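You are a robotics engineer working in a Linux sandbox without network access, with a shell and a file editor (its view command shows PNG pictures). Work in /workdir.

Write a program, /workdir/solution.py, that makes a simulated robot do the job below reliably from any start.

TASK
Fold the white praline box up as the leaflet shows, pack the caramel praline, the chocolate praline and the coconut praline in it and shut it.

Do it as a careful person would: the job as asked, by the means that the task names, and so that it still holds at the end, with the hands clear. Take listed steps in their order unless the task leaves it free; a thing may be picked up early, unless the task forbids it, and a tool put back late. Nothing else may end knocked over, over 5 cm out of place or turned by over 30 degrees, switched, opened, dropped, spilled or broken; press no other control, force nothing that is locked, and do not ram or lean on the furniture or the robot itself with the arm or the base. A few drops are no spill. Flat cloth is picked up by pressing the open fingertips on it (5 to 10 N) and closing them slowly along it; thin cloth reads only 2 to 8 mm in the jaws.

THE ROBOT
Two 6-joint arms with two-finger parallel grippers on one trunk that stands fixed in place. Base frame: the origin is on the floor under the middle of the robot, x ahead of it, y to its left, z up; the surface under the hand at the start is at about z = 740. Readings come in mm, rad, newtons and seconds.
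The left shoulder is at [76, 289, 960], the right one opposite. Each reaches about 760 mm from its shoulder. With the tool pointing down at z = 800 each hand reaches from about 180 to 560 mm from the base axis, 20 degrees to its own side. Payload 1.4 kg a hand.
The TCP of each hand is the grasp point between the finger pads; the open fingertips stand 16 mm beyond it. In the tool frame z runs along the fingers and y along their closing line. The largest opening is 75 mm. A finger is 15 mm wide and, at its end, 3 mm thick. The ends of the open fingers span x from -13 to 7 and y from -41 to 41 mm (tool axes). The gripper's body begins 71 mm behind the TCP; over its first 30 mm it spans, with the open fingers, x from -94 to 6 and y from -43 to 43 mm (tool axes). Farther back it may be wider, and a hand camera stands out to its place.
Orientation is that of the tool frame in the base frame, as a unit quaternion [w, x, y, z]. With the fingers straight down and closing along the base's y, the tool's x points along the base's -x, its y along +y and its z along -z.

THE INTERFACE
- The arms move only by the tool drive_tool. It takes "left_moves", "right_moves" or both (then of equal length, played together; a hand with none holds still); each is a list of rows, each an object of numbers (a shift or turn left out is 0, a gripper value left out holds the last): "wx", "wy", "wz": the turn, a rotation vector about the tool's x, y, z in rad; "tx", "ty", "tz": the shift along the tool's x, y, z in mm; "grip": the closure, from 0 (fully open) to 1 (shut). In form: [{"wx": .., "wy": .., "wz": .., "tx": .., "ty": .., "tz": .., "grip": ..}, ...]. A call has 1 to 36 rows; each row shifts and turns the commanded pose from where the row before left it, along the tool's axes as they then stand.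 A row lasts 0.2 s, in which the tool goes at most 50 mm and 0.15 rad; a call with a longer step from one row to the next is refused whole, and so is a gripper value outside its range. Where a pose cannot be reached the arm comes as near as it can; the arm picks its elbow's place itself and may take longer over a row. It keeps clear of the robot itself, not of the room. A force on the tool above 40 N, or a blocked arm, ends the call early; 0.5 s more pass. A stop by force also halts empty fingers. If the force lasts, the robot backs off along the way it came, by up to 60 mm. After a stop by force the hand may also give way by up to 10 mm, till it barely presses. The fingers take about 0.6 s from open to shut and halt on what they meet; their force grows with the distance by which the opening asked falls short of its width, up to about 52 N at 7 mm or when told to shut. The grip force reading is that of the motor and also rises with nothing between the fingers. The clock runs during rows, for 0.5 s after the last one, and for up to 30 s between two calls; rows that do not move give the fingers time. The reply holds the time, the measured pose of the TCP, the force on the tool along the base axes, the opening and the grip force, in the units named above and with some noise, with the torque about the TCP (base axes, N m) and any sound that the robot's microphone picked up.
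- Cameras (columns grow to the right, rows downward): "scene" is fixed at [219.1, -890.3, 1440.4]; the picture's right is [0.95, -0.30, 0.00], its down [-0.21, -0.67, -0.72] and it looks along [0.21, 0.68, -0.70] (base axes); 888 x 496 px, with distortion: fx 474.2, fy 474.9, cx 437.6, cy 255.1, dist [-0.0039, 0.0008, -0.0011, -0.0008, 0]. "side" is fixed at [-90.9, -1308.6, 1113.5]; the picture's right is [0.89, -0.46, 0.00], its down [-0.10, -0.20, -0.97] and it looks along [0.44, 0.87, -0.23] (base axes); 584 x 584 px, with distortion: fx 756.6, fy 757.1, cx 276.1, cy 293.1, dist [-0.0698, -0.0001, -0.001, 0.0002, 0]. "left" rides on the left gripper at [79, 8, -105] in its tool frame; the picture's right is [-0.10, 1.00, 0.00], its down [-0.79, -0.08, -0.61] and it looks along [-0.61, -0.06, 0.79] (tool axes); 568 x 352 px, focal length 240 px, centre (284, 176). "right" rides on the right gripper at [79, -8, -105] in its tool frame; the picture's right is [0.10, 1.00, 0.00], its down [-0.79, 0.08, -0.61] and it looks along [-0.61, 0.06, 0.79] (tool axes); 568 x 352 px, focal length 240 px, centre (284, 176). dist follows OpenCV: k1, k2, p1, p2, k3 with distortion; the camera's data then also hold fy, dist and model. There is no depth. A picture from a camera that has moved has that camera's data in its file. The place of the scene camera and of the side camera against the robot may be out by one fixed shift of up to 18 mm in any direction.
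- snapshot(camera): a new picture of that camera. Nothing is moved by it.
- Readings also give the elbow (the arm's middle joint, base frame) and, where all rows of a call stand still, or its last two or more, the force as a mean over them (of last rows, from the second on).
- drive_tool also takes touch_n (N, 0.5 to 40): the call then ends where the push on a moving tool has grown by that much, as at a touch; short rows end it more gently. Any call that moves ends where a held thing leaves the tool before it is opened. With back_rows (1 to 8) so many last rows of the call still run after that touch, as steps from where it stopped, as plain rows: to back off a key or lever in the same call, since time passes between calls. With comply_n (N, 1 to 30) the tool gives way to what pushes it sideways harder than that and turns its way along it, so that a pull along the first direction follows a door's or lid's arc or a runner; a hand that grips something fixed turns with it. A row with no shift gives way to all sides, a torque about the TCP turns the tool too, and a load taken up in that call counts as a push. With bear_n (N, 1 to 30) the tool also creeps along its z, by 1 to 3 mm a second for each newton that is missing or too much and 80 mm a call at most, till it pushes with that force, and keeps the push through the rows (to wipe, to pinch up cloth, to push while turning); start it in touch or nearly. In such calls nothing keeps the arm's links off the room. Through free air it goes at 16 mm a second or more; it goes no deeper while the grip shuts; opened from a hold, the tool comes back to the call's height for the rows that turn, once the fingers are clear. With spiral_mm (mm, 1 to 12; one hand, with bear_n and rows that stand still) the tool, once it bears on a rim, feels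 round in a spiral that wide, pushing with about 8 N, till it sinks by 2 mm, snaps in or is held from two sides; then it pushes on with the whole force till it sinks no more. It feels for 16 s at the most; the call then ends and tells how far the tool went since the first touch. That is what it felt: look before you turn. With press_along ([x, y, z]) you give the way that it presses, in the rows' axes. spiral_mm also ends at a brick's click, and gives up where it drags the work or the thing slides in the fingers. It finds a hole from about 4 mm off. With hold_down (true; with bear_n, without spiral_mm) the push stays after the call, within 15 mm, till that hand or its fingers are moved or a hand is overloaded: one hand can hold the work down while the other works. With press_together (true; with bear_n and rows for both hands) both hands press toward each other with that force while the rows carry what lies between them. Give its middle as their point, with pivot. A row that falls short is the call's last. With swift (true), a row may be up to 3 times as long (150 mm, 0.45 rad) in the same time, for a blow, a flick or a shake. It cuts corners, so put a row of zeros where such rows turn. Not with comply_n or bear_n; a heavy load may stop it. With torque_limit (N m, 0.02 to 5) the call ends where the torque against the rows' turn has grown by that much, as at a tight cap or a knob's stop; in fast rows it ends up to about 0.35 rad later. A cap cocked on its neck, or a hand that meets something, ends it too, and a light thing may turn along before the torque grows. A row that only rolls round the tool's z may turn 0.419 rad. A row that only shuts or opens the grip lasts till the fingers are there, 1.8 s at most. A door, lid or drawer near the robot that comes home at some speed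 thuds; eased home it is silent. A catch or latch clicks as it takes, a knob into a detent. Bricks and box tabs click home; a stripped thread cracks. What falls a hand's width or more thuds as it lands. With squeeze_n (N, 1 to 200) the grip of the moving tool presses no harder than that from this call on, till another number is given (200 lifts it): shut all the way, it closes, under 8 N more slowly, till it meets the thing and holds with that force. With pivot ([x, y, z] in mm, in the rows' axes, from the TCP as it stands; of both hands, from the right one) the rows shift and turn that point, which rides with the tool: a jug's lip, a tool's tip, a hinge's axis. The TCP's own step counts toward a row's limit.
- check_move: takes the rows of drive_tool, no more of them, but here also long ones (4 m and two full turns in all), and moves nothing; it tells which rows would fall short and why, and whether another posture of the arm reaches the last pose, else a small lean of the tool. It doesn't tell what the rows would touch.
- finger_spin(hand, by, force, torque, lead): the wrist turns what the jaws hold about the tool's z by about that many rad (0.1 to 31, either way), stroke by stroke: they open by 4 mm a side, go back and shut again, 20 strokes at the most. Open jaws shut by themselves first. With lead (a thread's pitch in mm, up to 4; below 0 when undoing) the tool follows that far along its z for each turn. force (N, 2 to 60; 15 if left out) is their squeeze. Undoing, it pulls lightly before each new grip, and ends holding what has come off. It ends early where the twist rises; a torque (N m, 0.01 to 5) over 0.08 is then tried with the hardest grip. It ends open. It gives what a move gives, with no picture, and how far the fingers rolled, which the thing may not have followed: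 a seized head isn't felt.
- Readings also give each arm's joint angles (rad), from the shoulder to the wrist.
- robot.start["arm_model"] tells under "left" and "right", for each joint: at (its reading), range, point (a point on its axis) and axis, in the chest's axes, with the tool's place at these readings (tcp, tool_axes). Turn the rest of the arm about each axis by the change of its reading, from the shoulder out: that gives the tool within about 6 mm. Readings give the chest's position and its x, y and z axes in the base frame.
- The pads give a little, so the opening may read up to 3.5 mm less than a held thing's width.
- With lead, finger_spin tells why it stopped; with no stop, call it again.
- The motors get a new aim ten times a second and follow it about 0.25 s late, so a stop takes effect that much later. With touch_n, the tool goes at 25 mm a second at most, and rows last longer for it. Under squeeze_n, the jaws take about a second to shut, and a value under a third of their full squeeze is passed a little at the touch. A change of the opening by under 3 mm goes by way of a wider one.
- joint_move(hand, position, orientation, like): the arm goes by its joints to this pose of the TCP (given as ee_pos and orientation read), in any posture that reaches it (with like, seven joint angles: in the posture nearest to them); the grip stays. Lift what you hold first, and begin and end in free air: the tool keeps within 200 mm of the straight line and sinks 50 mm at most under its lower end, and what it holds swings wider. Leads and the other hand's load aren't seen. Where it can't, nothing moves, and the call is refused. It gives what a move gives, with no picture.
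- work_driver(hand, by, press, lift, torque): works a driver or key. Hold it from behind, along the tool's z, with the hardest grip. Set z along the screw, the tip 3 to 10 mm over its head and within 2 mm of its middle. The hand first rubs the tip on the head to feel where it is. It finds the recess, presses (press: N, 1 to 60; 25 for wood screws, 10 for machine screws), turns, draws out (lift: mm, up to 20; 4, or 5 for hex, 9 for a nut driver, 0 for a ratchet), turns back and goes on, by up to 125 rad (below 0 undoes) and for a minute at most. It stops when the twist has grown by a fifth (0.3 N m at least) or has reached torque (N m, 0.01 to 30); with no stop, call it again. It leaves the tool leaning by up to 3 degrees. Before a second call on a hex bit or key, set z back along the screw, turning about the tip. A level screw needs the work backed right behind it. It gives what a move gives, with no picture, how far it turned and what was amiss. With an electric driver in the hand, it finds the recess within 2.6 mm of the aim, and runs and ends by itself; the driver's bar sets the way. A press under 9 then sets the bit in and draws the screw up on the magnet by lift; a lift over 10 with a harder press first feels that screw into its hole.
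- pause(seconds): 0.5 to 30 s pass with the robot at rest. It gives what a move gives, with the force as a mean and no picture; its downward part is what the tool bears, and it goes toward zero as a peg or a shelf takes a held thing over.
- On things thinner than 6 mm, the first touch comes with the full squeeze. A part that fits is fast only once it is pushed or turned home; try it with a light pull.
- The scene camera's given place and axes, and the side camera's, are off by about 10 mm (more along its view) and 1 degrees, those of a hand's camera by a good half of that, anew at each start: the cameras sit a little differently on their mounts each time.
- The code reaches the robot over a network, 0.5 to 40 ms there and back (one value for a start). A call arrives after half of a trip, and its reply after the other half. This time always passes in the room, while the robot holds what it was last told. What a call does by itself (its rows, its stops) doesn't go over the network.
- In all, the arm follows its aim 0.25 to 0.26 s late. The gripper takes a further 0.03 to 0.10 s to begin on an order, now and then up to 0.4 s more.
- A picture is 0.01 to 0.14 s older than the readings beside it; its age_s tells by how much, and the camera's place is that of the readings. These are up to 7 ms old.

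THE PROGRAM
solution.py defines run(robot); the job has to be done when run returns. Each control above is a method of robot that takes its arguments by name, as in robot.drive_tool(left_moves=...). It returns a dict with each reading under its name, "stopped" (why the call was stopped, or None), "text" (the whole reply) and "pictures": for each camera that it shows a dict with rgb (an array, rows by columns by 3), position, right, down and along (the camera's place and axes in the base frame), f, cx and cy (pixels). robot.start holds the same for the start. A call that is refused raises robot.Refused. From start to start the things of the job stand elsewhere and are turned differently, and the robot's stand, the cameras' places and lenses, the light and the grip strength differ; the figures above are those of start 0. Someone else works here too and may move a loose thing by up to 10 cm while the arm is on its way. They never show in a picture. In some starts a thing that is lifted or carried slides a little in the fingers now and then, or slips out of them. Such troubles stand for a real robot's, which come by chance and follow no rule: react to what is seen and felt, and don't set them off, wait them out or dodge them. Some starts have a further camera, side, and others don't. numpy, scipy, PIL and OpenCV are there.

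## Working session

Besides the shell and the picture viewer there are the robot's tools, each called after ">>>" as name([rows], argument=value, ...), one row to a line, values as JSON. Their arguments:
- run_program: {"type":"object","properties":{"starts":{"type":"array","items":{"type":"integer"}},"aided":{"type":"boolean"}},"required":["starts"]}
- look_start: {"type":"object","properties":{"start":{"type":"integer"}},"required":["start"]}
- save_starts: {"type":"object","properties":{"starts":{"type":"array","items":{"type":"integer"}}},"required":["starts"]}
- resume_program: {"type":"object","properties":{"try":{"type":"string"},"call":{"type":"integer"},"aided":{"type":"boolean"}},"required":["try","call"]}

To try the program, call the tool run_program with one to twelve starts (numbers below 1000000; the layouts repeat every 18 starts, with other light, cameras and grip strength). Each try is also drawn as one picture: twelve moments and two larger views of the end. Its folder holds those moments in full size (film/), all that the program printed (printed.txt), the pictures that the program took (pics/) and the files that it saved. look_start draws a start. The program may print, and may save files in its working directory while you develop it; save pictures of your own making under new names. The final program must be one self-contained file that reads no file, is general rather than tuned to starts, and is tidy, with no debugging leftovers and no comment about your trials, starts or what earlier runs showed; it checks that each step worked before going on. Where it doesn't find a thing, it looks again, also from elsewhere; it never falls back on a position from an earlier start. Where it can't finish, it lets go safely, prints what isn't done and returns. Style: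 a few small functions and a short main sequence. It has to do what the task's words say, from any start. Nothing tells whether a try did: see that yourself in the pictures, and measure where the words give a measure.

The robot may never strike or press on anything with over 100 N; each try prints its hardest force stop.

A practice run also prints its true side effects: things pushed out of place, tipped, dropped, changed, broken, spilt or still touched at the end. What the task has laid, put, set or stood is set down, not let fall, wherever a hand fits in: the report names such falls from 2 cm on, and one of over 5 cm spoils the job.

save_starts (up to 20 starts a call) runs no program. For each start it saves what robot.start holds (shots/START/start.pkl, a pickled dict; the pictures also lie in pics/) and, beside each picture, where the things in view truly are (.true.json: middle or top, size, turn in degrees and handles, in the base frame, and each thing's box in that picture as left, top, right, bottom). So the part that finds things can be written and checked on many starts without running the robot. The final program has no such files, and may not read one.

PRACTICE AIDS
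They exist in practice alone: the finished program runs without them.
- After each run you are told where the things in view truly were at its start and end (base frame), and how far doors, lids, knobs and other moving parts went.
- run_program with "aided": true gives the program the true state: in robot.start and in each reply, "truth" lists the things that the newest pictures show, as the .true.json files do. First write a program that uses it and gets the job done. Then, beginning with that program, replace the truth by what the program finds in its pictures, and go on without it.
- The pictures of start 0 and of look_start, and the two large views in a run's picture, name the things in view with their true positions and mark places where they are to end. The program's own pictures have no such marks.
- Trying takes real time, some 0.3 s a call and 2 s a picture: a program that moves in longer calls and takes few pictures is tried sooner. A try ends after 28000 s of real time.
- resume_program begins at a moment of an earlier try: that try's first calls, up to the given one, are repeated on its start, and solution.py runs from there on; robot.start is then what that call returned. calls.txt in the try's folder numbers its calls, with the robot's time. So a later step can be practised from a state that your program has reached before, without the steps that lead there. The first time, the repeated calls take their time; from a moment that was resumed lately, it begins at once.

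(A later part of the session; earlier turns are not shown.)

```bash
cd /workdir/src && cat p1_arm.py p5_run.py
```

```text
"""Folds the praline box, packs the three pralines and shuts it.

Units are mm, degrees and newtons. A hand's pose is that of the point between its fingertips.
"""
import re
from collections import namedtuple
from contextlib import contextmanager, suppress
from itertools import product

import cv2
import numpy as np
from numpy.linalg import inv, norm
from scipy.optimize import least_squares
from scipy.spatial import ConvexHull
from scipy.spatial.transform import Rotation

TABLE = 740.0
UP = np.array([0, 0, 1.0])
DOWN = np.diag([1.0, -1.0, -1.0])


class Failed(Exception):
    """A move, a grip or a whole step of the job did not work."""


# ---------------------------------------------------------------- geometry

def cos(degrees):
    return np.cos(np.radians(degrees))


def sin(degrees):
    return np.sin(np.radians(degrees))


def reach_out(*legs):
    """Where a chain of legs in a plane ends, each given by its length and direction."""
    return sum(length * np.array([cos(angle), sin(angle)]) for length, angle in legs)


def dot(a, b):
    return (a * b).sum(-1)


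def unit(vectors):
    return vectors / (norm(vectors, axis=-1, keepdims=True) + 1e-9)


def rotation(vector):
    return cv2.Rodrigues(np.array(vector, float))[0]


def rotvec(matrix):
    return Rotation.from_matrix(matrix).as_rotvec()


def turn(x=0, y=0, z=0):
    return rotation(np.radians([x, y, z]))


def pose(point=(0, 0, 0), axes=np.eye(3)):
    frame = np.eye(4)
    frame[:3, :3], frame[:3, 3] = axes, point
    return frame


def carry(frame, points):
    return np.asarray(points, float) @ frame[:3, :3].T + frame[:3, 3]


def apart(a, b):
    """The shift and the rotation vector from pose a to pose b, in a's axes."""
    change = inv(a) @ b
    return change[:3, 3], rotvec(change[:3, :3])


def blend(a, b, share):
    shift, twist = apart(a, b)
    return a @ pose(shift * share, rotation(twist * share))


# ---------------------------------------------------------------- arms

JOINTS = [0, 1, 3, 4, 5, 6]
FINGERTIP = pose([0, 0, 16])
SERVO = np.array([78, 78, 78, 13, 13, 13.0])             # N m/rad
FLEX = np.radians([0.05, 0.05, 0.12, 0.6, 0.6, 0.6])     # rad/(N m), not in the readings
LAG = np.array([6.5, 14, 12, 11, 19, 11]) / 1000         # rad lost to friction
PLAY = np.radians([0.15, 0, 0, 0.03, 0.14, 0.05])        # backlash behind the readings
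NO_FORCE = np.zeros(3)
HAND_CORNERS = [*product((-90, 0), (-50, 50), (-105, -165, -235)), (95, 0, -125)]

Step = namedtuple("Step", "pose gap force", defaults=[None, NO_FORCE])


class Arm:
    """One soft arm, commanded in true fingertip poses and pushing forces."""

    trunk_front = 176

    def __init__(self, robot, name):
        self.robot, self.name, self.reply, self.clicks, self.other = robot, name, robot.start, 0, None
        model = robot.start["arm_model"][name]
        chest = pose(robot.start["chest position"], np.transpose(robot.start["chest axes"]))
        self.zero, self.limits = np.array(model["at"])[JOINTS], np.array(model["range"])[JOINTS]
        self.points = carry(chest, model["point"])[JOINTS]
        self.axes = [chest[:3, :3] @ axis / norm(axis) for axis in np.array(model["axis"])[JOINTS]]
        self.tool = chest @ pose(model["tcp"], rotation(rotvec(np.transpose(model["tool_axes"])))) @ FINGERTIP
        self.base, self.offsets, self.slack = np.eye(4), np.zeros(6), np.zeros(6)
        self.command = self.chain(self.joints())[0]
        self.gap, self.asked, self.squeeze = self.opening(), self.opening(), None
        self.aim, self.force, self.lead = self.command, NO_FORCE, np.zeros(6)

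    def joints(self):
        return np.array(self.reply[self.name + "_joint angles"])[JOINTS]

    def opening(self):
        return self.reply[self.name + "_opening"]

    def chain(self, joints):
        """The hand's pose, and a point and the axis of each joint."""
        frame, points, axes = np.eye(4), [], []
        for point, axis, angle in zip(self.points, self.axes, joints - self.zero):
            points.append(carry(frame, point))
            axes.append(frame[:3, :3] @ axis)
            spin = rotation(axis * angle)
            frame = frame @ pose(point - spin @ point, spin)
        return frame @ self.tool, np.array(points), np.array(axes)

    def solve(self, goal, joints=None):
        """True joint angles for a true pose, and how far they are from their limits (below 0: no reach)."""
        goal, joints = inv(self.base) @ goal, np.array(self.zero if joints is None else joints)
        for _ in range(40):
            hand, points, axes = self.chain(joints)
            error = np.r_[(goal[:3, 3] - hand[:3, 3]) / 300, rotvec(goal[:3, :3] @ hand[:3, :3].T)]
            if abs(error).max() < 2e-4:
                joints[5] = (joints[5] + np.pi) % (2 * np.pi) - np.pi
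                low, high = self.limits.T + self.offsets
                return joints, min(*(joints - low), *(high - joints), joints[2] - 0.25)
            slope = np.hstack([np.cross(axes, hand[:3, 3] - points) / 300, axes])
            change = np.linalg.solve(slope @ slope.T + 1e-4 * np.eye(6), slope @ error)
            joints += change * min(1, 0.4 / abs(change).max())
            joints[2] = np.clip(joints[2], 0.25, 3.1)
        return joints, -1

    def reaches(self, goal, margin=0.05):
        joints, room = self.solve(goal)
        x, _, z = carry(self.chain(joints - self.offsets)[0], HAND_CORNERS).T
        return room > margin and not any((x < self.trunk_front) & (z > 835) & (z < 925))

    def sag(self, joints):
        """How far the arm's weight bends each joint beyond its reading."""
        hand, points, axes = self.chain(joints)
        centres = [*(points[1:4] + points[2:5]) / 2, points[4], carry(hand, [-37, 0, -145])]
        torque = np.zeros(6)
        for count, (centre, kg) in enumerate(zip(centres, (1.47, 0.98, 0.47, 0.4, 0.95)), 2):
            torque[:count] -= np.cross(axes[:count], centre - points[:count])[:, 2] * kg * 0.00981
        return FLEX * torque

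    def true_pose(self, joints):
        return self.base @ self.chain(joints + self.offsets + self.sag(joints))[0]

    def now(self):
        return self.true_pose(self.joints())

    def order(self, joints, force=NO_FORCE, side=0.0):
        """The pose to command so that the joints come to these true angles while the hand pushes."""
        hand, points, axes = self.chain(joints)
        torque = np.cross(axes, carry(hand, [0, side, 0]) - points) @ force / 1000
        return self.chain(joints - self.offsets - self.sag(joints) + self.lead + torque * (1 / SERVO + FLEX / 2))[0]

    def travel(self, goal, gap=None):
        """Goes through free air by the joints."""
        joints, margin = self.solve(goal)
        if margin < 0:
            raise Failed(f"the {self.name} hand cannot reach {goal[:3, 3].round()}")
        change = joints - self.offsets - self.sag(joints) - self.joints()
        self.lead, self.slack = np.clip(change, -LAG, LAG), PLAY * np.tanh(change / 0.03)
        command = self.order(joints)
        tcp = command @ inv(FINGERTIP)
        try:
            self.reply = self.robot.joint_move(
                hand=self.name, position=tcp[:3, 3].tolist(), like=np.insert(joints, 2, 0).tolist(),
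                orientation=np.roll(Rotation.from_matrix(tcp[:3, :3]).as_quat(), 1).tolist())
            self.command, self.aim, self.force = command, goal, NO_FORCE
        except self.robot.Refused:
            way = np.linspace(self.solve(self.aim, self.joints())[0], joints, 8)
            self.move([Step(self.base @ self.chain(angles)[0]) for angles in way], 200, 38)
        if gap is not None and abs(gap - self.gap) > 3:
            self.move([Step(goal, gap)])
        self.settle()

    def settle(self):
        """In free air: takes the pose where friction has left the arm as the start of the next move."""
        wanted = self.solve(self.aim, self.joints())[0]
        self.aim = self.now()
        self.lead += wanted - self.solve(self.aim, wanted)[0]

    def move(self, steps, speed=120, spin=28, finger=0):
        """Follows the steps with one fingertip (finger -1 or 1) or their middle (0). A step with a gap ends a hold."""
        last = Step(self.aim @ pose([0, finger * self.gap / 2, 0]), self.gap, self.force)
        joints, plan = self.solve(self.aim, self.joints())[0], []
        for step in steps:
            jaws_move = step.gap is not None
            step = step if jaws_move else step._replace(gap=last.gap)
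            shift, twist = apart(last.pose, step.pose)
            seconds = max(norm(shift) / speed, np.degrees(norm(twist)) / spin,
                          abs(step.gap - last.gap) / (2 * speed), norm(step.force - last.force) / 20)
            for share in np.linspace(0, 1, int(seconds / 0.2 + 2))[1:]:
                gap = last.gap + (step.gap - last.gap) * share
                aim = blend(last.pose, step.pose, share) @ pose([0, -finger * gap / 2, 0])
                before, (joints, margin) = joints, self.solve(aim, joints)
                if margin < 0:
                    raise Failed(f"the {self.name} hand cannot reach {aim[:3, 3].round()}")
                plan.append((aim, joints, joints - before, gap, last.force + (step.force - last.force) * share,
                             jaws_move and not 0 < (1 - share) * abs(step.gap - last.gap) <= 3.1))
            last = step
        orders, squeeze = [], self.squeeze
        for self.aim, joints, change, self.gap, self.force, jaws_move in plan:
            self.lead, grip = np.clip(self.lead + 5 * change, -LAG, LAG), {}
            if jaws_move and abs(self.gap - self.asked) > 3.1:
                self.asked, self.squeeze = np.clip(self.gap, 0, 75), None
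                grip = {"grip": float(1 - self.asked / 75)}
            orders.append((self.order(joints, self.force, finger * self.gap / 2), grip))
        self.drive(orders, squeeze)

    def row_toward(self, command):
        """The next row on the way to a command, and whether it gets there."""
        start = self.command @ inv(FINGERTIP)
        shift, twist = apart(start, command @ inv(FINGERTIP))
        count = int(max(norm(shift) / 48, norm(twist) / 0.14)) + 1
        self.command = start @ pose(shift / count, rotation(twist / count)) @ FINGERTIP
        return dict(zip(("tx", "ty", "tz", "wx", "wy", "wz"), (np.r_[shift, twist] / count).round(7).tolist())), count == 1

    def drive(self, orders, squeeze):
        """Sends the orders. Card that only brushes out from between the fingers stops a call, but not the move."""
        while orders:
            rows, left = [], []
            while orders and len(rows) < 36:
                row, there = self.row_toward(orders[0][0])
                rows.append(row | orders[0][1])
                left.append(orders)
                orders = orders[there:]
            self.take(self.robot.drive_tool(**{self.name + "_moves": rows}, squeeze_n=squeeze or 200))
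            if self.reply["stopped"]:
                self.other.press_again(self.reply)
            stop = self.reply["stopped"] or ("out of reach" if "out of reach" in self.reply["text"] else "")
            if stop:
                if self.reply["stopped"] or not self.force.any():
                    self.command = self.chain(self.joints())[0]
                self.trunk_front += 3 * ("robot's body" in self.reply["text"])
                if "left the tool" in stop and not (self.squeeze and f"({self.name} hand)" in stop):
                    orders = left[min(int(re.search(r"\d+", stop + " 36")[0]), len(left)) - 1]
                    continue
                self.aim, self.gap, self.force, self.lead, orders = self.now(), self.opening(), NO_FORCE, np.zeros(6), []
                if "left the tool" not in stop:
                    raise Failed(f"the {self.name} arm: {stop}")
        if self.squeeze:
            self.gap = self.opening()

    def press_again(self, reply):
        """A stop of the other arm takes the push off this one too."""
        self.reply = reply
        self.command = self.chain(self.joints())[0]
        if self.force[2] < -5 and "left the tool" in reply["stopped"]:
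            self.move([Step(self.aim, None, self.force)])

    def take(self, reply):
        self.reply, self.clicks = reply, self.clicks + reply["text"].count("click")

    def shut(self, squeeze=200, finger=0):
        """Squeezes the jaws while one finger, or their middle, stays in place. Gives the width held."""
        before, self.squeeze, self.asked = self.gap, squeeze, 0
        self.drive([(self.command, {"grip": 1.0})] + [(self.command, {})] * 4, squeeze)
        self.aim = self.aim @ pose([0, finger * (before - self.gap) / 2, 0])
        return self.gap

    def wait(self, seconds):
        self.take(self.robot.pause(seconds=seconds))

    def withdraw(self, height=110, gap=None):
        """Draws the fingers back to this height over the table, leaning where the reach asks for it."""
        rise = max(TABLE + height - self.aim[2, 3], 0)
        first = pose([0, 0, min(rise, 45)]) @ self.aim
        self.move([Step(self.leaning(first), gap), Step(self.leaning(pose([0, 0, rise]) @ self.aim))])

    def leaning(self, goal, margin=0.05):
        """The pose itself, or else the least lean of it toward the shoulder that is in reach."""
        out = goal[:2, 3] - self.points[0, :2]
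        for lean in range(0, 50, 4):
            leant = pose(goal[:3, 3], turn(*np.array([out[1], -out[0]]) * lean / norm(out)) @ goal[:3, :3])
            if self.solve(leant)[1] > margin:
                return leant
        raise Failed(f"the {self.name} hand cannot reach {goal[:3, 3].round()}")

    def approach(self, goal, gap, height=110):
        """Travels to above the pose and comes down to it."""
        self.travel(self.leaning(pose([0, 0, max(TABLE + height - goal[2, 3], 20)]) @ goal))
        self.move([Step(self.leaning(goal, 0.01), gap)])
        self.settle()



def run(robot):
    cell, undone = Cell(robot), list(STEPS)
    try:
        while undone:
            STEPS[undone[0]](cell)
            undone.pop(0)
        print("The box is folded, packed and shut.")
    except (Failed, robot.Refused) as trouble:
        print(f"Stopped: {trouble}. Not done: {'; '.join(undone)}.")
    for arm in (cell.left, cell.right):
        with suppress(Failed, robot.Refused):
            let_go(arm, 62)
            arm.park()
```

```bash
cd /workdir/src && cat p2_box.py p3_see.py
```

```text
# ---------------------------------------------------------------- the box

# The flat blank in the box's frame: x toward the front wall, y toward the near side.
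Panel = namedtuple("Panel", "parent hinge heading width outline")
CARD = 3.0


def whole(half):
    return half + [(x, -y) for x, y in half[::-1]]


def side_panels(side, sign):
    """The side, its ears and the lid's wing on one half of the blank."""
    panels = {
        "side": ("base", (0, 96.5), 90, 49.8, [(100, 96.5), (100, 146.3), (-96.7, 146.3), (-96.7, 96.5)]),
        "front ear": (side + " side", (100, 96.5), 0, 60,
                      [(100, 99.5), (160.4, 99.5), (160.4, 134), (141, 144.4), (100, 144.4)]),
        "back ear": (side + " side", (-96.7, 96.5), 180, 57,
                     [(-96.7, 144.4), (-133.4, 144.4), (-153.3, 134.4), (-153.3, 99.5), (-96.7, 99.5)]),
        "wing": ("lid", (-255, 91.8), 90, 42, [(-155, 91.8), (-160.5, 103.5), (-171, 115), (-184.5, 125),
                                               (-200.6, 133.8), (-319.3, 133.8), (-334.8, 91.8)])}
    return {f"{side} {name}": Panel(parent, (x, sign * y), sign * heading, width, (np.array(outline) * [1, sign])[::sign])
            for name, (parent, (x, y), heading, width, outline) in panels.items()}


PANELS = {
    "base": Panel(None, (0, 0), 0, 0, whole([(-100, -96.5), (103.2, -96.5)])),
    "front wall": Panel("base", (103.2, 0), 0, 50.2, whole([(103.2, -98), (153.4, -98)])),
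    "wall top": Panel("front wall", (153.4, 0), 0, 6.6, whole([(153.4, -93.5), (160, -93.3)])),
    "inner wall": Panel("wall top", (160, 0), 0, 47, whole(
        [(160, -93.3), (207, -90), (207, -70), (209.5, -68), (209.5, -37), (207, -35)])),
    "back wall": Panel("base", (-100, 0), 180, 50, whole([(-150, -97.5), (-100, -97.5)])),
    "lid": Panel("back wall", (-150, 0), 180, 192.5, whole([(-342.5, -91.8), (-150, -91.8)])),
    "tuck flap": Panel("lid", (-342.5, 0), 180, 41, whole([(-383.4, -75.7), (-342.5, -87)])),
    **side_panels("near", 1), **side_panels("far", -1)}
CREASES = {name: pose([*panel.hinge, CARD / 2], turn(z=panel.heading)) for name, panel in PANELS.items() if panel.parent}
LIMITS = {name: (-42, 115) if name.endswith(" ear") else (0, 102 if "wing" in name else 97) for name in CREASES}
BOUNDS = {name: ConvexHull(panel.outline).equations for name, panel in PANELS.items()}


def rim_points():
    """Points along the panels' outlines and the slots: their panel, place, direction and kind of edge."""
    lines = [("base", np.array([x, y - half, CARD / 2]), np.array([x, y + half, CARD / 2]), "slot")
             for x, half in ((94.2, 18.5), (98.7, -18.5)) for y in (-53, 53)]
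    for name, panel in PANELS.items():
        corners = np.c_[panel.outline, np.full(len(panel.outline), CARD / 2)]
        creases = [inv(crease) for other, crease in CREASES.items() if name in (other, PANELS[other].parent)]
        lines += [(name, a, b, "cut" if all(abs(carry(crease, (a + b) / 2)[0]) > 1 for crease in creases) else "crease")
                  for a, b in zip(corners, np.roll(corners, -1, 0))]
    lines += [(name, b, a, "behind cut") for name, a, b, _ in lines if name.endswith(" ear") and abs(a + b)[1] > 270]
    rim = [(name, point, unit(b - a), kind) for name, a, b, kind in lines
           for point in np.linspace(a + 3 * unit(b - a), b - 3 * unit(b - a), round(norm(b - a) / 4 - 1))]
    return [np.array(column) for column in zip(*rim)]


RIM_PANEL, RIM_PLACE, RIM_WAY, RIM_KIND = rim_points()
RIM_INDEX = np.array([list(PANELS).index(name) for name in RIM_PANEL])
SLOT, CUT, BEHIND_CUT = (RIM_KIND == kind for kind in ("slot", "cut", "behind cut"))
WHOLE_RIM, FRONT_EARS = np.ones(len(RIM_INDEX), bool), np.char.endswith(RIM_PANEL, "front ear")


def hanging_from(names):
    """Marks the rim points that move with these creases."""
    moved = set(names)
    for name, panel in PANELS.items():
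        if panel.parent in moved:
            moved.add(name)
    return np.isin(RIM_PANEL, list(moved))


class Box(dict):
    """Where the box lies (x, y, heading) and the angle of each crease."""

    def frames(self):
        """For each panel, the pose that takes the flat blank's coordinates to the room."""
        frames = {"base": pose([self["x"], self["y"], TABLE + self.get("lift", 0)], turn(z=self["heading"]))}
        for name, crease in CREASES.items():
            frames[name] = frames[PANELS[name].parent] @ crease @ pose(axes=turn(y=-self[name])) @ inv(crease)
        return frames

    def frame(self, name="base"):
        return self.frames()[name]

    def hinge(self, name):
        """A crease in the room: x across it and outward, z up from the panel that carries it."""
        return self.frame(PANELS[name].parent) @ CREASES[name]

    def rim(self, eye):
        """The rim points as an eye sees them, the rim's direction, and the way across it from white to dark."""
        frames = np.array(list(self.frames().values()))[RIM_INDEX]
        points = np.einsum("nij,nj->ni", frames[:, :3, :3], RIM_PLACE) + frames[:, :3, 3]
        ways, normals = np.einsum("nij,nj->ni", frames[:, :3, :3], RIM_WAY), frames[:, :3, 2]
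        faces = np.sign(dot(normals, eye - points)) * np.where(BEHIND_CUT, -CARD / 2, CARD / 2)
        return points + faces[:, None] * normals, ways, np.cross(ways, normals)

    def depth(self, eye, points):
        """How far from the eye the rays to these points meet the card."""
        rays, nearest = unit(points - eye), np.full(len(points), np.inf)
        for name, frame in self.frames().items():
            origin, local = carry(inv(frame), eye), rays @ frame[:3, :3]
            far = (CARD / 2 - origin[2]) / (local[:, 2] + 1e-12)
            inside = (np.c_[origin[:2] + far[:, None] * local[:, :2], np.ones(len(far))] @ BOUNDS[name].T).max(1) < 1
            nearest = np.where(inside & (far > 0), np.minimum(far, nearest), nearest)
        return nearest


# ---------------------------------------------------------------- seeing

PLACE = ["x", "y", "heading"]
WORK_X, WORK_Y = 400, -200      # where the right hand reaches all round the box
BOTH_HANDS_Y = -130             # where the left hand reaches into it too
PLAN = np.stack(np.meshgrid(np.arange(0, 900, 4.0), np.arange(-900, 600, 4.0), [TABLE], indexing="ij"), -1)[:, :, 0]
FINGER_ENDS = np.array([[5.6, -38.8, -2], [5.6, 38.8, -2]])
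RING = np.array([[cos(angle), sin(angle), 0] for angle in range(0, 360, 15)])
FLAWS = np.array([5, 5, 7, 0.6, 0.6, 0.6,  1.5, 2, 2, 4, 2, 3,  25, 8, 8, 0.4, 1, 0.3])     # likely sizes

Edges = namedtuple("Edges", "index pixels normals")


def sample(image, pixels):
    pixels = np.clip(pixels, -9, 9999).astype(np.float32)
    return cv2.remap(image, pixels[..., 0], pixels[..., 1], cv2.INTER_LINEAR)


def stuff(colours):
    """Which colours are of card, of wood and of the dark robot."""
    red, brown = colours[..., 0], colours[..., 2] < 0.7 * colours[..., 0]
    dark = (red < 0.2) | (~brown & (red < 0.36))
    return ~brown & ~dark, brown & ~dark, dark


class View:
    """A hand camera's picture, balanced so that card is white."""

    def __init__(self, picture, joints, camera):
        rgb, self.joints, self.camera = picture["rgb"], joints, camera
        self.image = np.float32(rgb / np.median(rgb[rgb[..., 2] >= np.percentile(rgb[..., 2], 88)], 0))
        self.wood = cv2.erode(np.float32(stuff(self.image)[1]), np.ones((9, 9)))
        self.focal, self.centre = picture["f"], np.array([picture["cx"], picture["cy"]]) - 0.5

    def pixels(self, points):
        local = carry(inv(self.camera), points)
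        return self.centre + self.focal * local[..., :2] / np.maximum(local[..., 2:], 1)

    def colours(self, points):
        return sample(self.image, self.pixels(points))

    def expected(self, box, among):
        """The box's edges that should show: its outline, its slots, and cut edges that face the camera."""
        eye, index = self.camera[:3, 3], np.flatnonzero(among & ~(FRONT_EARS & (box["wall top"] > 80)))
        points, ways, outs = (column[index] for column in box.rim(eye))
        across = unit(np.cross(ways, points - eye))
        across *= np.sign(dot(across, outs))[:, None]
        pixels = self.pixels(points)
        normals = unit(self.pixels(points + ways) - pixels)[:, ::-1] * [1, -1]
        normals *= np.sign(dot(normals, self.pixels(points + across) - pixels))[:, None]
        behind, facing = BEHIND_CUT[index], dot(outs, unit(eye - points))
        outline = np.isinf(box.depth(eye, points + np.where(behind, -4, 4)[:, None] * across))
        shown = np.where(behind, ~outline & (facing < -0.6), outline | SLOT[index] | CUT[index] & (facing > 0.4))
        shown &= (box.depth(eye, points) > norm(points - eye, axis=1) - 4) & (behind | (dot(across, outs) > 0.06))
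        shown &= (abs(pixels - self.centre) < self.centre - 6).all(1)
        return Edges(index[shown], pixels[shown], normals[shown])

    def match(self, box, among, reach):
        """The edges found within reach pixels of the expected ones, how far off, and how many were sought."""
        index, pixels, normals = self.expected(box, among)
        steps = np.arange(-reach - 5, reach + 5.1, 0.5)
        colours = sample(self.image, np.vstack([pixels[:, None] + steps[:, None] * normals[:, None],
                                                np.zeros((1, len(steps), 2))]))[:-1]
        (card, _, dark), blue = stuff(colours), colours[..., 2]
        drop, hidden = -np.gradient(blue, axis=1), np.roll(dark, -10, 1) & np.roll(dark, -7, 1)
        real = np.roll(card, 4, 1) & (~hidden | (reach < 6)) & (np.roll(blue, -3, 1) < 0.82 * np.roll(blue, 3, 1))
        real &= (drop >= np.roll(drop, 1, 1)) & (drop >= np.roll(drop, -1, 1)) & (abs(steps) <= reach)
        near = (real * drop / (1 + 2 * (steps / reach) ** 2)).argmax(1)[:, None] + np.arange(-2, 3)
        weights = np.maximum(np.take_along_axis(drop, near, 1), 1e-4) ** 2
        off, found = dot(weights, steps[near]) / weights.sum(1), real.any(1)
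        sought = found | ~(hidden | np.roll(dark, 4, 1))[:, len(steps) // 2]
        return Edges(index[found], (pixels + off[:, None] * normals)[found], normals[found]), off[found], sought.sum()

    def support(self, box, among, reach=2.5):
        """How many rim points the picture bears out, less a charge for those it does not and those on bare table."""
        _, off, sought = self.match(box, among, reach)
        astray = sample(self.wood, self.pixels(box.rim(self.camera[:3, 3])[0][None]))[0, among].sum()
        return np.sum(1 / (1 + (off / (0.6 * reach)) ** 2)) - 0.35 * sought - astray

    def misfit(self, points, edges):
        return dot(self.pixels(points[edges.index]) - edges.pixels, edges.normals)

    def fit(self, box, keys, among, reaches):
        """The box with these of its values fitted to the picture's edges. Angles only change a little."""
        def errors(change):
            points = Box(box, **dict(zip(keys, before + change))).rim(self.camera[:3, 3])[0]
            return np.r_[self.misfit(points, edges), np.repeat(change / 100, 100)]

        first = np.array([box[key] for key in keys])
        leeway = np.array([200 if key in PLACE else 4 if key == "lift" else 8 for key in keys])
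        limits = np.clip([first - leeway, first + leeway], *np.transpose([LIMITS.get(key, (-9999, 9999)) for key in keys]))
        for reach in reaches:
            edges, before = self.match(box, among, reach)[0], np.clip([box[key] for key in keys], *limits)
            change = least_squares(errors, 0 * before, bounds=limits - before + [[-0.5], [0.5]],
                                   loss="cauchy", f_scale=reach / 4, ftol=1e-3, x_scale=reach).x
            box = Box(box, **dict(zip(keys, np.clip(before + change, *limits))))
        return box

    def guesses(self, box, distance, swing):
        """The box itself, then the places within a distance and a swing of it where its silhouette fits best."""
        yield box
        card, wood, _ = np.float32(stuff(self.colours(PLAN)))
        shape = np.float32(np.isfinite(box.depth(self.camera[:3, 3], PLAN.reshape(-1, 3)))).reshape(card.shape)
        middle, angles, scores = (np.array([box["y"], box["x"]]) - PLAN[0, 0, 1::-1]) / 4, np.arange(-swing, swing + 1, 3.0), []
        for angle in angles:
            move = cv2.getRotationMatrix2D(tuple(middle), angle, 1)
            move[:, 2] += 110 - middle
            inside = cv2.warpAffine(shape, move, (221, 221))
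            around = cv2.dilate(inside, np.ones((13, 13))) - inside
            scores.append(sum(cv2.filter2D(image, -1, weights, borderType=cv2.BORDER_CONSTANT)
                              for image, weights in ((card, 0.3 * inside - 0.5 * around), (wood, around - inside))))
        scores = np.where(norm(PLAN[..., :2] - [box["x"], box["y"]], axis=2) < distance, scores, -np.inf)
        for _ in range(12):
            turned, *spot = np.unravel_index(scores.argmax(), scores.shape)
            x, y, _ = PLAN[tuple(spot)]
            yield Box(box, x=x, y=y, heading=box["heading"] + angles[turned])
            scores[max(turned - 4, 0):turned + 5, norm(PLAN[..., :2] - [x, y], axis=2) < 50] = -np.inf

    def share(self, box, among):
        """The share of the expected edges that the picture shows."""
        _, off, sought = self.match(box, among, 2)
        return len(off) / max(sought, 60)

    def track(self, box, names):
        """The box as it lies now, with the named creases measured anew, or None."""
        steady, places = ~hanging_from(names), []
        for guess in self.guesses(box, 150, 30):
            places.append(self.fit(guess, PLACE, steady, (18, 12, 8, 4, 3)))
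            if self.share(places[-1], steady) > 0.7:
                break
        place = max(places, key=lambda place: self.support(place, steady))
        places = [place] if lies_at(place, box, 3) or self.share(place, steady) > 0.85 else [place, box]
        fit = max((fit for place in places for fit in self.foldings(place, names)), key=lambda fit: self.support(fit, WHOLE_RIM))
        if self.share(fit, WHOLE_RIM) > 0.6 and len(self.match(fit, ~steady, 2)[1]) >= 4 * len(names):
            return Box(box, **{key: fit[key] for key in (*PLACE, *names)})

    def foldings(self, box, names):
        """The box with those angles of the named creases that are likeliest in the picture, each fitted as a whole."""
        moving, step = hanging_from(names), 3 * len(names)
        loose = PLACE + ["lift"] + [name for name in CREASES if name in names or abs(box[name]) > 5]
        ranges = [range(*LIMITS[name], step) for name in names]
        scanned = sorted((Box(box, lift=0, **dict(zip(names, angles))) for angles in product(*ranges)),
                         key=lambda box: -self.support(box, moving, step + 2))
        for _ in range(2 + len(names) if names else 1):
            yield self.fit(self.fit(scanned[0], names, moving, (step + 3,)) if names else scanned[0], loose, WHOLE_RIM, (6, 3, 2))
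            scanned = [box for box in scanned if any(abs(box[name] - scanned[0][name]) > 15 for name in names)]

    def blank_edges(self, blank):
        """Finds the flat blank from a camera whose place is in doubt: where it seems to lie and its edges, or None."""
        def errors(change):
            self.camera = before @ pose(change[:3], turn(*change[3:] / 5))
            return np.r_[self.misfit(points, edges), change * reach / 100]

        given = self.camera
        for guess in list(self.guesses(blank, 320, 60))[1:6]:
            points = guess.rim(given[:3, 3])[0]
            for reach in (30, 20, 14, 10, 6, 3, 2):
                before, edges = self.camera, self.match(guess, WHOLE_RIM, reach)[0]
                errors(least_squares(errors, np.zeros(6), loss="cauchy", f_scale=reach / 5).x)
            share, self.camera = self.share(guess, WHOLE_RIM), given
            if share > 0.75 and len(edges.index) > 150:
                return guess, edges

    def roundness(self, centres):
        """How much of a praline's rim shows round each of these points."""
        sight, best = (centres - self.camera[:3, 3])[:, None], 0
        rim = centres[:, None] + 5 * np.tanh(-4 * dot(RING, sight) / sight[..., 2])[..., None] * UP
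        logs = cv2.GaussianBlur(np.log(self.image + 0.1), None, 1)
        for radius in (24.5, 27.5):
            pixels = self.pixels(rim + radius * RING)
            u, v = np.moveaxis(unit(self.pixels(rim + radius * RING + np.roll(RING, 6, 0)) - pixels)[..., None], -2, 0)
            right, down = (sample(cv2.Sobel(logs, -1, *way) / 8, pixels) for way in ((1, 0), (0, 1)))
            across, along = norm(right * v - down * u, axis=-1), norm(right * u + down * v, axis=-1)
            best = np.maximum(best, (across - 1.5 * along) / (across + 0.02))
        return best.mean(1)

    def almonds(self, centres):
        """How much darker three almonds are than the praline's top between them."""
        shade = np.log(self.colours(centres[:, None] + 14 * RING + 9 * UP)[..., 1] + 0.1).reshape(-1, 3, 8)
        middle = np.log(self.colours(centres[:, None] + 3 * RING[::8] + 9 * UP)[..., 1] + 0.1).min(1, keepdims=True)
        return np.clip((np.minimum(np.roll(shade.min(1), 4, 1), middle) - shade.max(1)).max(1), 0, 0.35)

    def pralines(self):
        """The middles of the pralines in view, by name."""
        centres, found = PLAN[40:, 120:].reshape(-1, 3)[::2] + 17 * UP, {}
        scores = self.roundness(centres) + self.almonds(centres)
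        for _ in range(8):
            near = centres[scores.argmax()] + np.mgrid[-5:6, -5:6, :1].reshape(3, -1).T
            fine = self.roundness(near) + self.almonds(near)
            centre = near[fine > fine.max() - 0.08].mean(0)
            scores[norm(centres - centre, axis=1) < 45] = 0
            red, _, blue = np.median(self.colours(centre + 9 * UP + RING * [[[4]], [[20]]]), (0, 1))
            name = "chocolate" if self.almonds(near).max() < 0.18 else "coconut" if blue > 0.68 * red else "caramel"
            on_wood = stuff(self.colours(centre - 8 * UP + 39 * RING[None]))[1].mean() > 0.75
            if fine.max() > 0.76:
                found.setdefault(name, centre - 9 * UP * on_wood)
        return found


def finger_ends(views):
    """The pixels of the open fingertips, which stay dark in every view."""
    brightest = cv2.resize(np.max([view.image[100:205, :, 2] for view in views], 0), None, fx=4, fy=4)
    dark, ends = brightest < np.percentile(brightest[:, 640:1640], [3, 60]).mean(), []
    columns, middle = np.flatnonzero(dark[-40:].all(0)), dark.shape[1] // 2
    for inner in (columns[columns < middle].max(initial=99), columns[columns > middle].min(initial=2000)):
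        labels = cv2.connectedComponents(np.uint8(dark[:, inner - 64:inner + 64]))[1]
        ends.append((np.argwhere(labels == labels[-1].max())[:200].mean(0)[::-1] + [inner - 64, 400]) / 4 - 0.375)
    return np.array(ends)


class SeeingArm(Arm):
    """An arm and its camera. Views of the flat blank show how both differ from their given model."""

    def __init__(self, robot, name):
        super().__init__(robot, name)
        picture = robot.start["pictures"][name]
        axes = rotation(rotvec(np.transpose([picture[axis] for axis in ("right", "down", "along")])))
        self.given_mount = self.mount = inv(self.command) @ pose(picture["position"], axes)
        self.flaws = np.zeros(18)

    def view(self):
        self.wait(0.5)
        joints = self.joints() - self.slack
        return View(self.robot.snapshot(camera=self.name)["pictures"][self.name], joints, self.true_pose(joints) @ self.mount)

    def stand(self, x, y, height, facing=0, tilt=(0, 0)):
        ahead = np.degrees(np.arctan2(y - self.points[0, 1], x - self.points[0, 0]))
        facing = np.clip(facing, ahead - 110, ahead + 110)
        return self.leaning(pose([x, y, TABLE + height], turn(*tilt) @ turn(z=facing + 180) @ DOWN))

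    def view_from(self, *stand):
        self.travel(self.stand(*stand), 75)
        return self.view()

    def view_over(self, camera, facing):
        return self.view_from(camera[0] + 79 * cos(facing), camera[1] + 79 * sin(facing), min(camera[2] - TABLE - 121, 295), facing)

    def park(self):
        self.travel(self.stand(330, 330 if self.name == "left" else -450, 200))

    def assume(self, flaws):
        """Takes on these errors of the camera's mount, of the joints' readings and of the arm's base."""
        self.flaws, shoulder = flaws, pose(self.points[0])
        mount, offsets, base = (flaws * FLAWS).reshape(3, 6)
        self.mount, self.offsets = self.given_mount @ pose(mount[:3], turn(*mount[3:])), np.radians(offsets)
        self.base = shoulder @ pose(base[:3], turn(*base[3:])) @ inv(shoulder)

    def adjust(self, blank, keys, views, sightings):
        """Fits the arm's flaws and these values of the blank to the seen edges and fingertips."""
        def errors(values):
            self.assume(values[:18])
            blank.update(zip(keys, before + values[18:] * 200))
            for view in views:
                view.camera = self.true_pose(view.joints) @ self.mount
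            tips = views[0].pixels(carry(views[0].camera @ inv(self.mount), FINGER_ENDS))
            return np.concatenate([view.misfit(blank.rim(view.camera[:3, 3])[0], edges) for view, edges in sightings]
                                  + [np.repeat(tips - ends, 100), np.repeat(values / 3, 100)])

        ends, before = finger_ends(views), np.array([blank[key] for key in keys])
        errors(least_squares(errors, np.r_[self.flaws, 0 * before], loss="soft_l1", max_nfev=12, ftol=1e-3).x)

    def calibrate(self, blank, known, views):
        """Gives the blank's place if all views agree on it, or else None."""
        found = [(view, *sighting) for view in views[:4] if (sighting := view.blank_edges(blank))]
        if not found:
            return None
        blank, keys = (Box(blank), [name for name in CREASES if blank[name] > 5]) if known else (found[0][1], PLACE)
        self.adjust(blank, keys, views, [(view, edges) for view, _, edges in found])
        for reach in (16, 8, 4):
            self.adjust(blank, keys, views, [(view, view.match(blank, WHOLE_RIM, reach)[0]) for view in views])
        matches = [view.match(blank, WHOLE_RIM, 3) for view in views]
        if all(len(off) > 0.7 * sought - 15 for _, off, sought in matches):
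            return blank
        self.assume(np.zeros(18))


# x, y, height, the way the camera faces and the hand's tilt; the left hand's x and y count from the box
RIGHT_STANDS = [(330, -230, 270, 0), (370, -20, 230, 90), (380, -340, 280, 90), (380, -200, 250, -90),
                (470, -350, 110, -90, (0, -30)), (310, -150, 120, -90), (380, -450, 130, 0, (-15, -20)),
                (380, -60, 130, 0, (20, 0)), (470, -260, 120, 90), (320, -300, 120, 90, (0, 25))]
LEFT_STANDS = [(-20, 190, 230, -90), (-60, 170, 220, 0), (-20, 260, 200, -45), (0, 180, 110, -90, (-25, 0)),
               (-70, 170, 110, 0, (0, -15)), (-40, 180, 130, 35, (0, -15)), (-50, 400, 220, 0, (-10, 0))]
PRALINE_STANDS = [(390, 190, 260, 0), (290, 190, 240, 0), (490, 190, 220, 0, (0, -18)), (450, 60, 230, 70), (420, 330, 230, -70)]
ASIDE = [(0, 0, 0), (-15, 15, 20), (15, -15, 40), (0, 0, 70), (-20, -20, -30), (20, 20, 60)]


def viewpoint(box, names, aside):
    """Where the camera sees the box and the named creases well, and which way it faces there."""
    name = names[-1] if names else "front wall"
    low = box[name] < 55
    out = sin(PANELS[name].heading) * (150 if low else -80 if "wing" in name else -20)
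    *place, facing = next(point for kind, point in {
        "side": (30, out, 330, 0), "wing": (-165, out, 330, -180), "front ear": (40, 0, 330, 0), "back ear": (-40, 0, 330, -180),
        "inner wall": (185, 115, 330, -90) if low else (40, 0, 330, 0), "front wall": (40, 115, 330, -90),
        "tuck flap": (-400, 115, 330, -90), "lid": (-110, 170, 400, -90)}.items() if kind in name)
    return carry(box.frame(), np.add(place, aside)), box["heading"] + facing


def lies_at(box, goal, within):
    return np.hypot(box["x"] - goal["x"], box["y"] - goal["y"]) < within and abs(box["heading"] - goal["heading"]) < within / 3.5


class Cell:
    """The two arms and what they have seen of the table, the box and the pralines."""

    def __init__(self, robot):
        self.left, self.right = SeeingArm(robot, "left"), SeeingArm(robot, "right")
        self.left.other, self.right.other = self.right, self.left
        self.box, self.edge, self.room, self.pralines = None, None, None, {}

    def calibrate(self, arm, stands):
        """Looks at the flat blank from all the stands; again, a little aside, if the views disagree."""
        for aside in (0, 20, -20):
            views = [arm.view_from(x, y + aside, *rest) for x, y, *rest in stands]
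            unseen = Box(dict.fromkeys(CREASES, 0.0), x=WORK_X, y=WORK_Y, heading=90)
            if blank := arm.calibrate(self.box or unseen, bool(self.box), views):
                self.box = blank
                return views
        raise Failed(f"the {arm.name} camera does not find the flat blank")

    def survey(self):
        """Finds the blank, the table's near edge, and for each spot the room to the next other thing."""
        self.left.park()
        colours = np.array([view.colours(PLAN) for view in self.calibrate(self.right, RIGHT_STANDS)[:4]])
        colours = np.ma.median(np.ma.array(colours, mask=np.stack([stuff(colours)[2]] * 3, -1)), 0)
        blank = np.isfinite(self.box.depth(1e5 * UP, PLAN.reshape(-1, 3))).reshape(PLAN.shape[:2])
        colours[cv2.dilate(np.uint8(blank), np.ones((7, 7))) > 0] = np.ma.masked
        x, y = PLAN[:, 0, 0], PLAN[0, :, 1]
        grey = (colours[..., 2] > 0.66 * colours[..., 0])[:, abs(y - WORK_Y) < 550].mean(1).filled(0) > 0.75
        self.edge = x[grey & (x < self.box["x"])].max(initial=150)
        taken = np.float32((colours[..., 2].filled(0) > 0.55) & (x[:, None] > self.edge + 12))
        taken = (cv2.medianBlur(taken, 3) > 0) & (cv2.blur(taken, (25, 25)) > 0.1)
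        self.room = 4 * cv2.distanceTransform(np.uint8(~taken), cv2.DIST_L2, 5)

    def free_place(self, x, y, nearer=10):
        """The box set square, as close to (x, y) as the other things leave room; it may come so much nearer."""
        def cost(box):
            room = sample(self.room, (box.rim(1e5 * UP)[0][None, :, 1::-1] - PLAN[0, 0, 1::-1]) / 4).min()
            return np.hypot(box["x"] - x, box["y"] - y) + 8 * max(28 - room, 0)

        return min((Box(self.box, x=x + dx, y=other, heading=90)
                    for dx in range(-nearer, 6, 5) for other in range(WORK_Y - 60, y + 41, 5)), key=cost)

    def look(self, arm, *names):
        """Measures the box's place and the named creases anew. A surprise counts once a second view bears it out."""
        if arm.aim[2, 3] < TABLE + 70:
            arm.withdraw(85)
        beliefs = [self.box]
        for aside in ASIDE:
            if box := arm.view_over(*viewpoint(beliefs[-1], names, aside)).track(beliefs[-1], names):
                if any(lies_at(box, other, 30) and all(abs(box[name] - other[name]) < 14 for name in names) for other in beliefs):
                    self.box.update(box)
                    return self.box
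                beliefs.append(box)
        raise Failed(f"the {' and '.join(names) or 'box'} cannot be made out")

    def find(self, name):
        """The middle of a praline: looks where it was last seen, then over the left of the table and into the box."""
        last = [(self.pralines[name][0] - 20, self.pralines[name][1], 170)] if name in self.pralines else []
        for x, y, *rest in last + PRALINE_STANDS + [(self.box["x"] - 25, self.box["y"] + 40, 230)]:
            seen = self.left.view_from(min(x, 520), y, *rest).pralines()
            self.pralines.update(seen)
            if name in seen:
                return seen[name]
        raise Failed(f"the {name} praline is not to be seen")
```

```bash
cd /workdir/src && cat o.py seg.sh ed.py fakes.sh mk.py final.py; cat main.py; ls
```

```text
#!/usr/bin/env python3
# o.py [n runs] [from ck name]
import sys,glob,re,os
ds=sorted(glob.glob('/workdir/runs/*'),key=lambda d:(int(os.path.basename(d).split('_')[0]),d))[-int(sys.argv[1]) if len(sys.argv)>1 else -4:]
for d in ds:
    L=open(d+'/out.txt').read().split('\n'); out=[]
    if len(sys.argv)>2:
        i=[k for k,l in enumerate(L) if l.startswith('== ck') and sys.argv[2] in l]; L=L[i[0]:] if i else L
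    for l in L:
        if ' LOOK ' in l:
            l=re.sub(r' at [-0-9,]+| \ds$| sh(0\.[89].|1\.00)| LOOK','',l)
            l=re.sub(r'(-?\d+)\((-?\d+)\)',lambda m:m[1] if abs(int(m[1])-int(m[2]))<4 else m[0],l); out.append(l.replace(' ',':',1))
        elif l.startswith('== ck'): out.append('['+re.sub(r'== ck | cpu \d+| done','',l)+']')
        elif l.startswith('CAL'): out+=[] if 'True' in l else [l[:16]]
        elif l.startswith('FREE'): out.append('>'+l.split('-> ')[1])
        elif l.startswith('BEND'): out.append('B'+l.split()[2])
        elif ' PRAL' in l: out.append('P'+''.join(x[1] for x in re.findall('car|cho|coc',l)))
        elif re.search('PRINT|EXC',l): out.append('<'+re.sub(r"PRINT Trying again: |the force on the tool passed its limit at |; the commanded.*|\(the readings.*|<run_path>.|'run:\d+', 'main:\d+', |stopped in | \((left|right) hand\)",'',l)+'>')
    print(os.path.basename(d),*out)
os.system('date')
#!/bin/bash
# seg.sh run from to
awk -v a=$2 -v b=$3 '$1+0>=a && $1+0<=b' /workdir/runs/*$1/out.txt | sed -E '/transfer/!s/ (coc|cho|car)[-0-9,]+t[0-9]+//g; s/^([0-9]+) [a-z_]+\//\1 /' | grep -v -E 'travel [lr] g[0-9]* \| *$|^[0-9]+ (pause|snaps) [0-9.]* \| *$'
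def sub(f,a,b,n=1):
    s=open('/workdir/src/'+f).read(); assert s.count(a)>=1,(f,a); assert n!=1 or s.count(a)==1,(f,a,s.count(a)); open('/workdir/src/'+f,'w').write(s.replace(a,b))
def cut(f,a,b,new):
    s=open('/workdir/src/'+f).read(); i=s.index(a); j=s.index(b,i+1); open('/workdir/src/'+f,'w').write(s[:i]+new+s[j:])
#!/bin/bash
cd /workdir/src
export OMP_NUM_THREADS=1
(python3 fake.py; python3 fake.py 330 483 -75 78 170 700 0 741 232) > /tmp/f1 2>&1 &
(python3 fake.py 280 493 -252 64 -5 670 -15 605 60; python3 fake.py 150 288 -202 106 60 525 30 480 120) > /tmp/f2 2>&1; wait; cat /tmp/f1 /tmp/f2 | cut -c1-${W:-460}
#!/usr/bin/env python3
import sys,pickle,base64,os,glob
os.chdir('/workdir/src')
def rundir(k):
    ds=sorted(glob.glob('/workdir/runs/*'),key=lambda d:(int(os.path.basename(d).split('_')[0]),d))
    return [d for d in ds if d.endswith(k)][0] if '_' in k else ds[int(k)] if int(k)<0 else [d for d in ds if int(os.path.basename(d).split('_')[0])==int(k)][0]
def source(): return ''.join(open(f).read() for f in('p1_arm.py','p2_box.py',os.environ.get('V',open('vis.txt').read().strip()),'p4_task.py','dev.py','main.py'))
if __name__=='__main__':
    src=source()+'\nFIRST,LAST=%s,%s\n'%(os.environ.get('A',0),os.environ.get('B',99))
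    if len(sys.argv)>2: src+='\nSTATE=%r\n'%base64.b64encode(pickle.load(open(rundir(sys.argv[1])+'/ck.pkl','rb'))[int(sys.argv[2])])
    open('../solution.py','w').write(src)
#!/usr/bin/env python3
import os,re
os.chdir('/workdir/src')
s=''.join(open(f).read() for f in('p1_arm.py','p2_box.py','p3_see.py','p4_task.py','p5_run.py'))
s=re.sub(r'(?m)^ *ck\(.*\n','',s); s=re.sub(r'\n+(# ------)',r'\n\n\n\1',s)
open('../solution.py','w').write(s); compile(s,'s','exec')
def main(cell):
    fails=0
    for k,(n,f) in enumerate(STEPS.items()):
        try:
            if FIRST<=k<=LAST: f(cell); ck(f'stage {k} done')
        except Failed as e:
            fails+=1
            if k<4 or fails>1 or not TRUE: raise
            say('EXC',e,[f"{f.name}:{f.lineno}" for f in traceback.extract_tb(sys.exc_info()[2])])
            for a in(cell.left,cell.right): let_go(a); a.park()
    if LAST>6: cell.right.park(); cell.right.wait(5); cell.left.robot.snapshot(camera='scene')
dev.py
e1.py
ed.py
ev.py
fake.py
fakes.sh
final.py
main.py
main_seq.py
mar.py
mk.py
o.py
o.sh
out.sh
p1_arm.py
p2_box.py
p3_see.py
p3_truth.py
p4_task.py
p5_run.py
pics.py
pr.py
scratch.py
seg.sh
syn.py
t1.py
t2.py
t3.py
vis.txt
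vt.py
```

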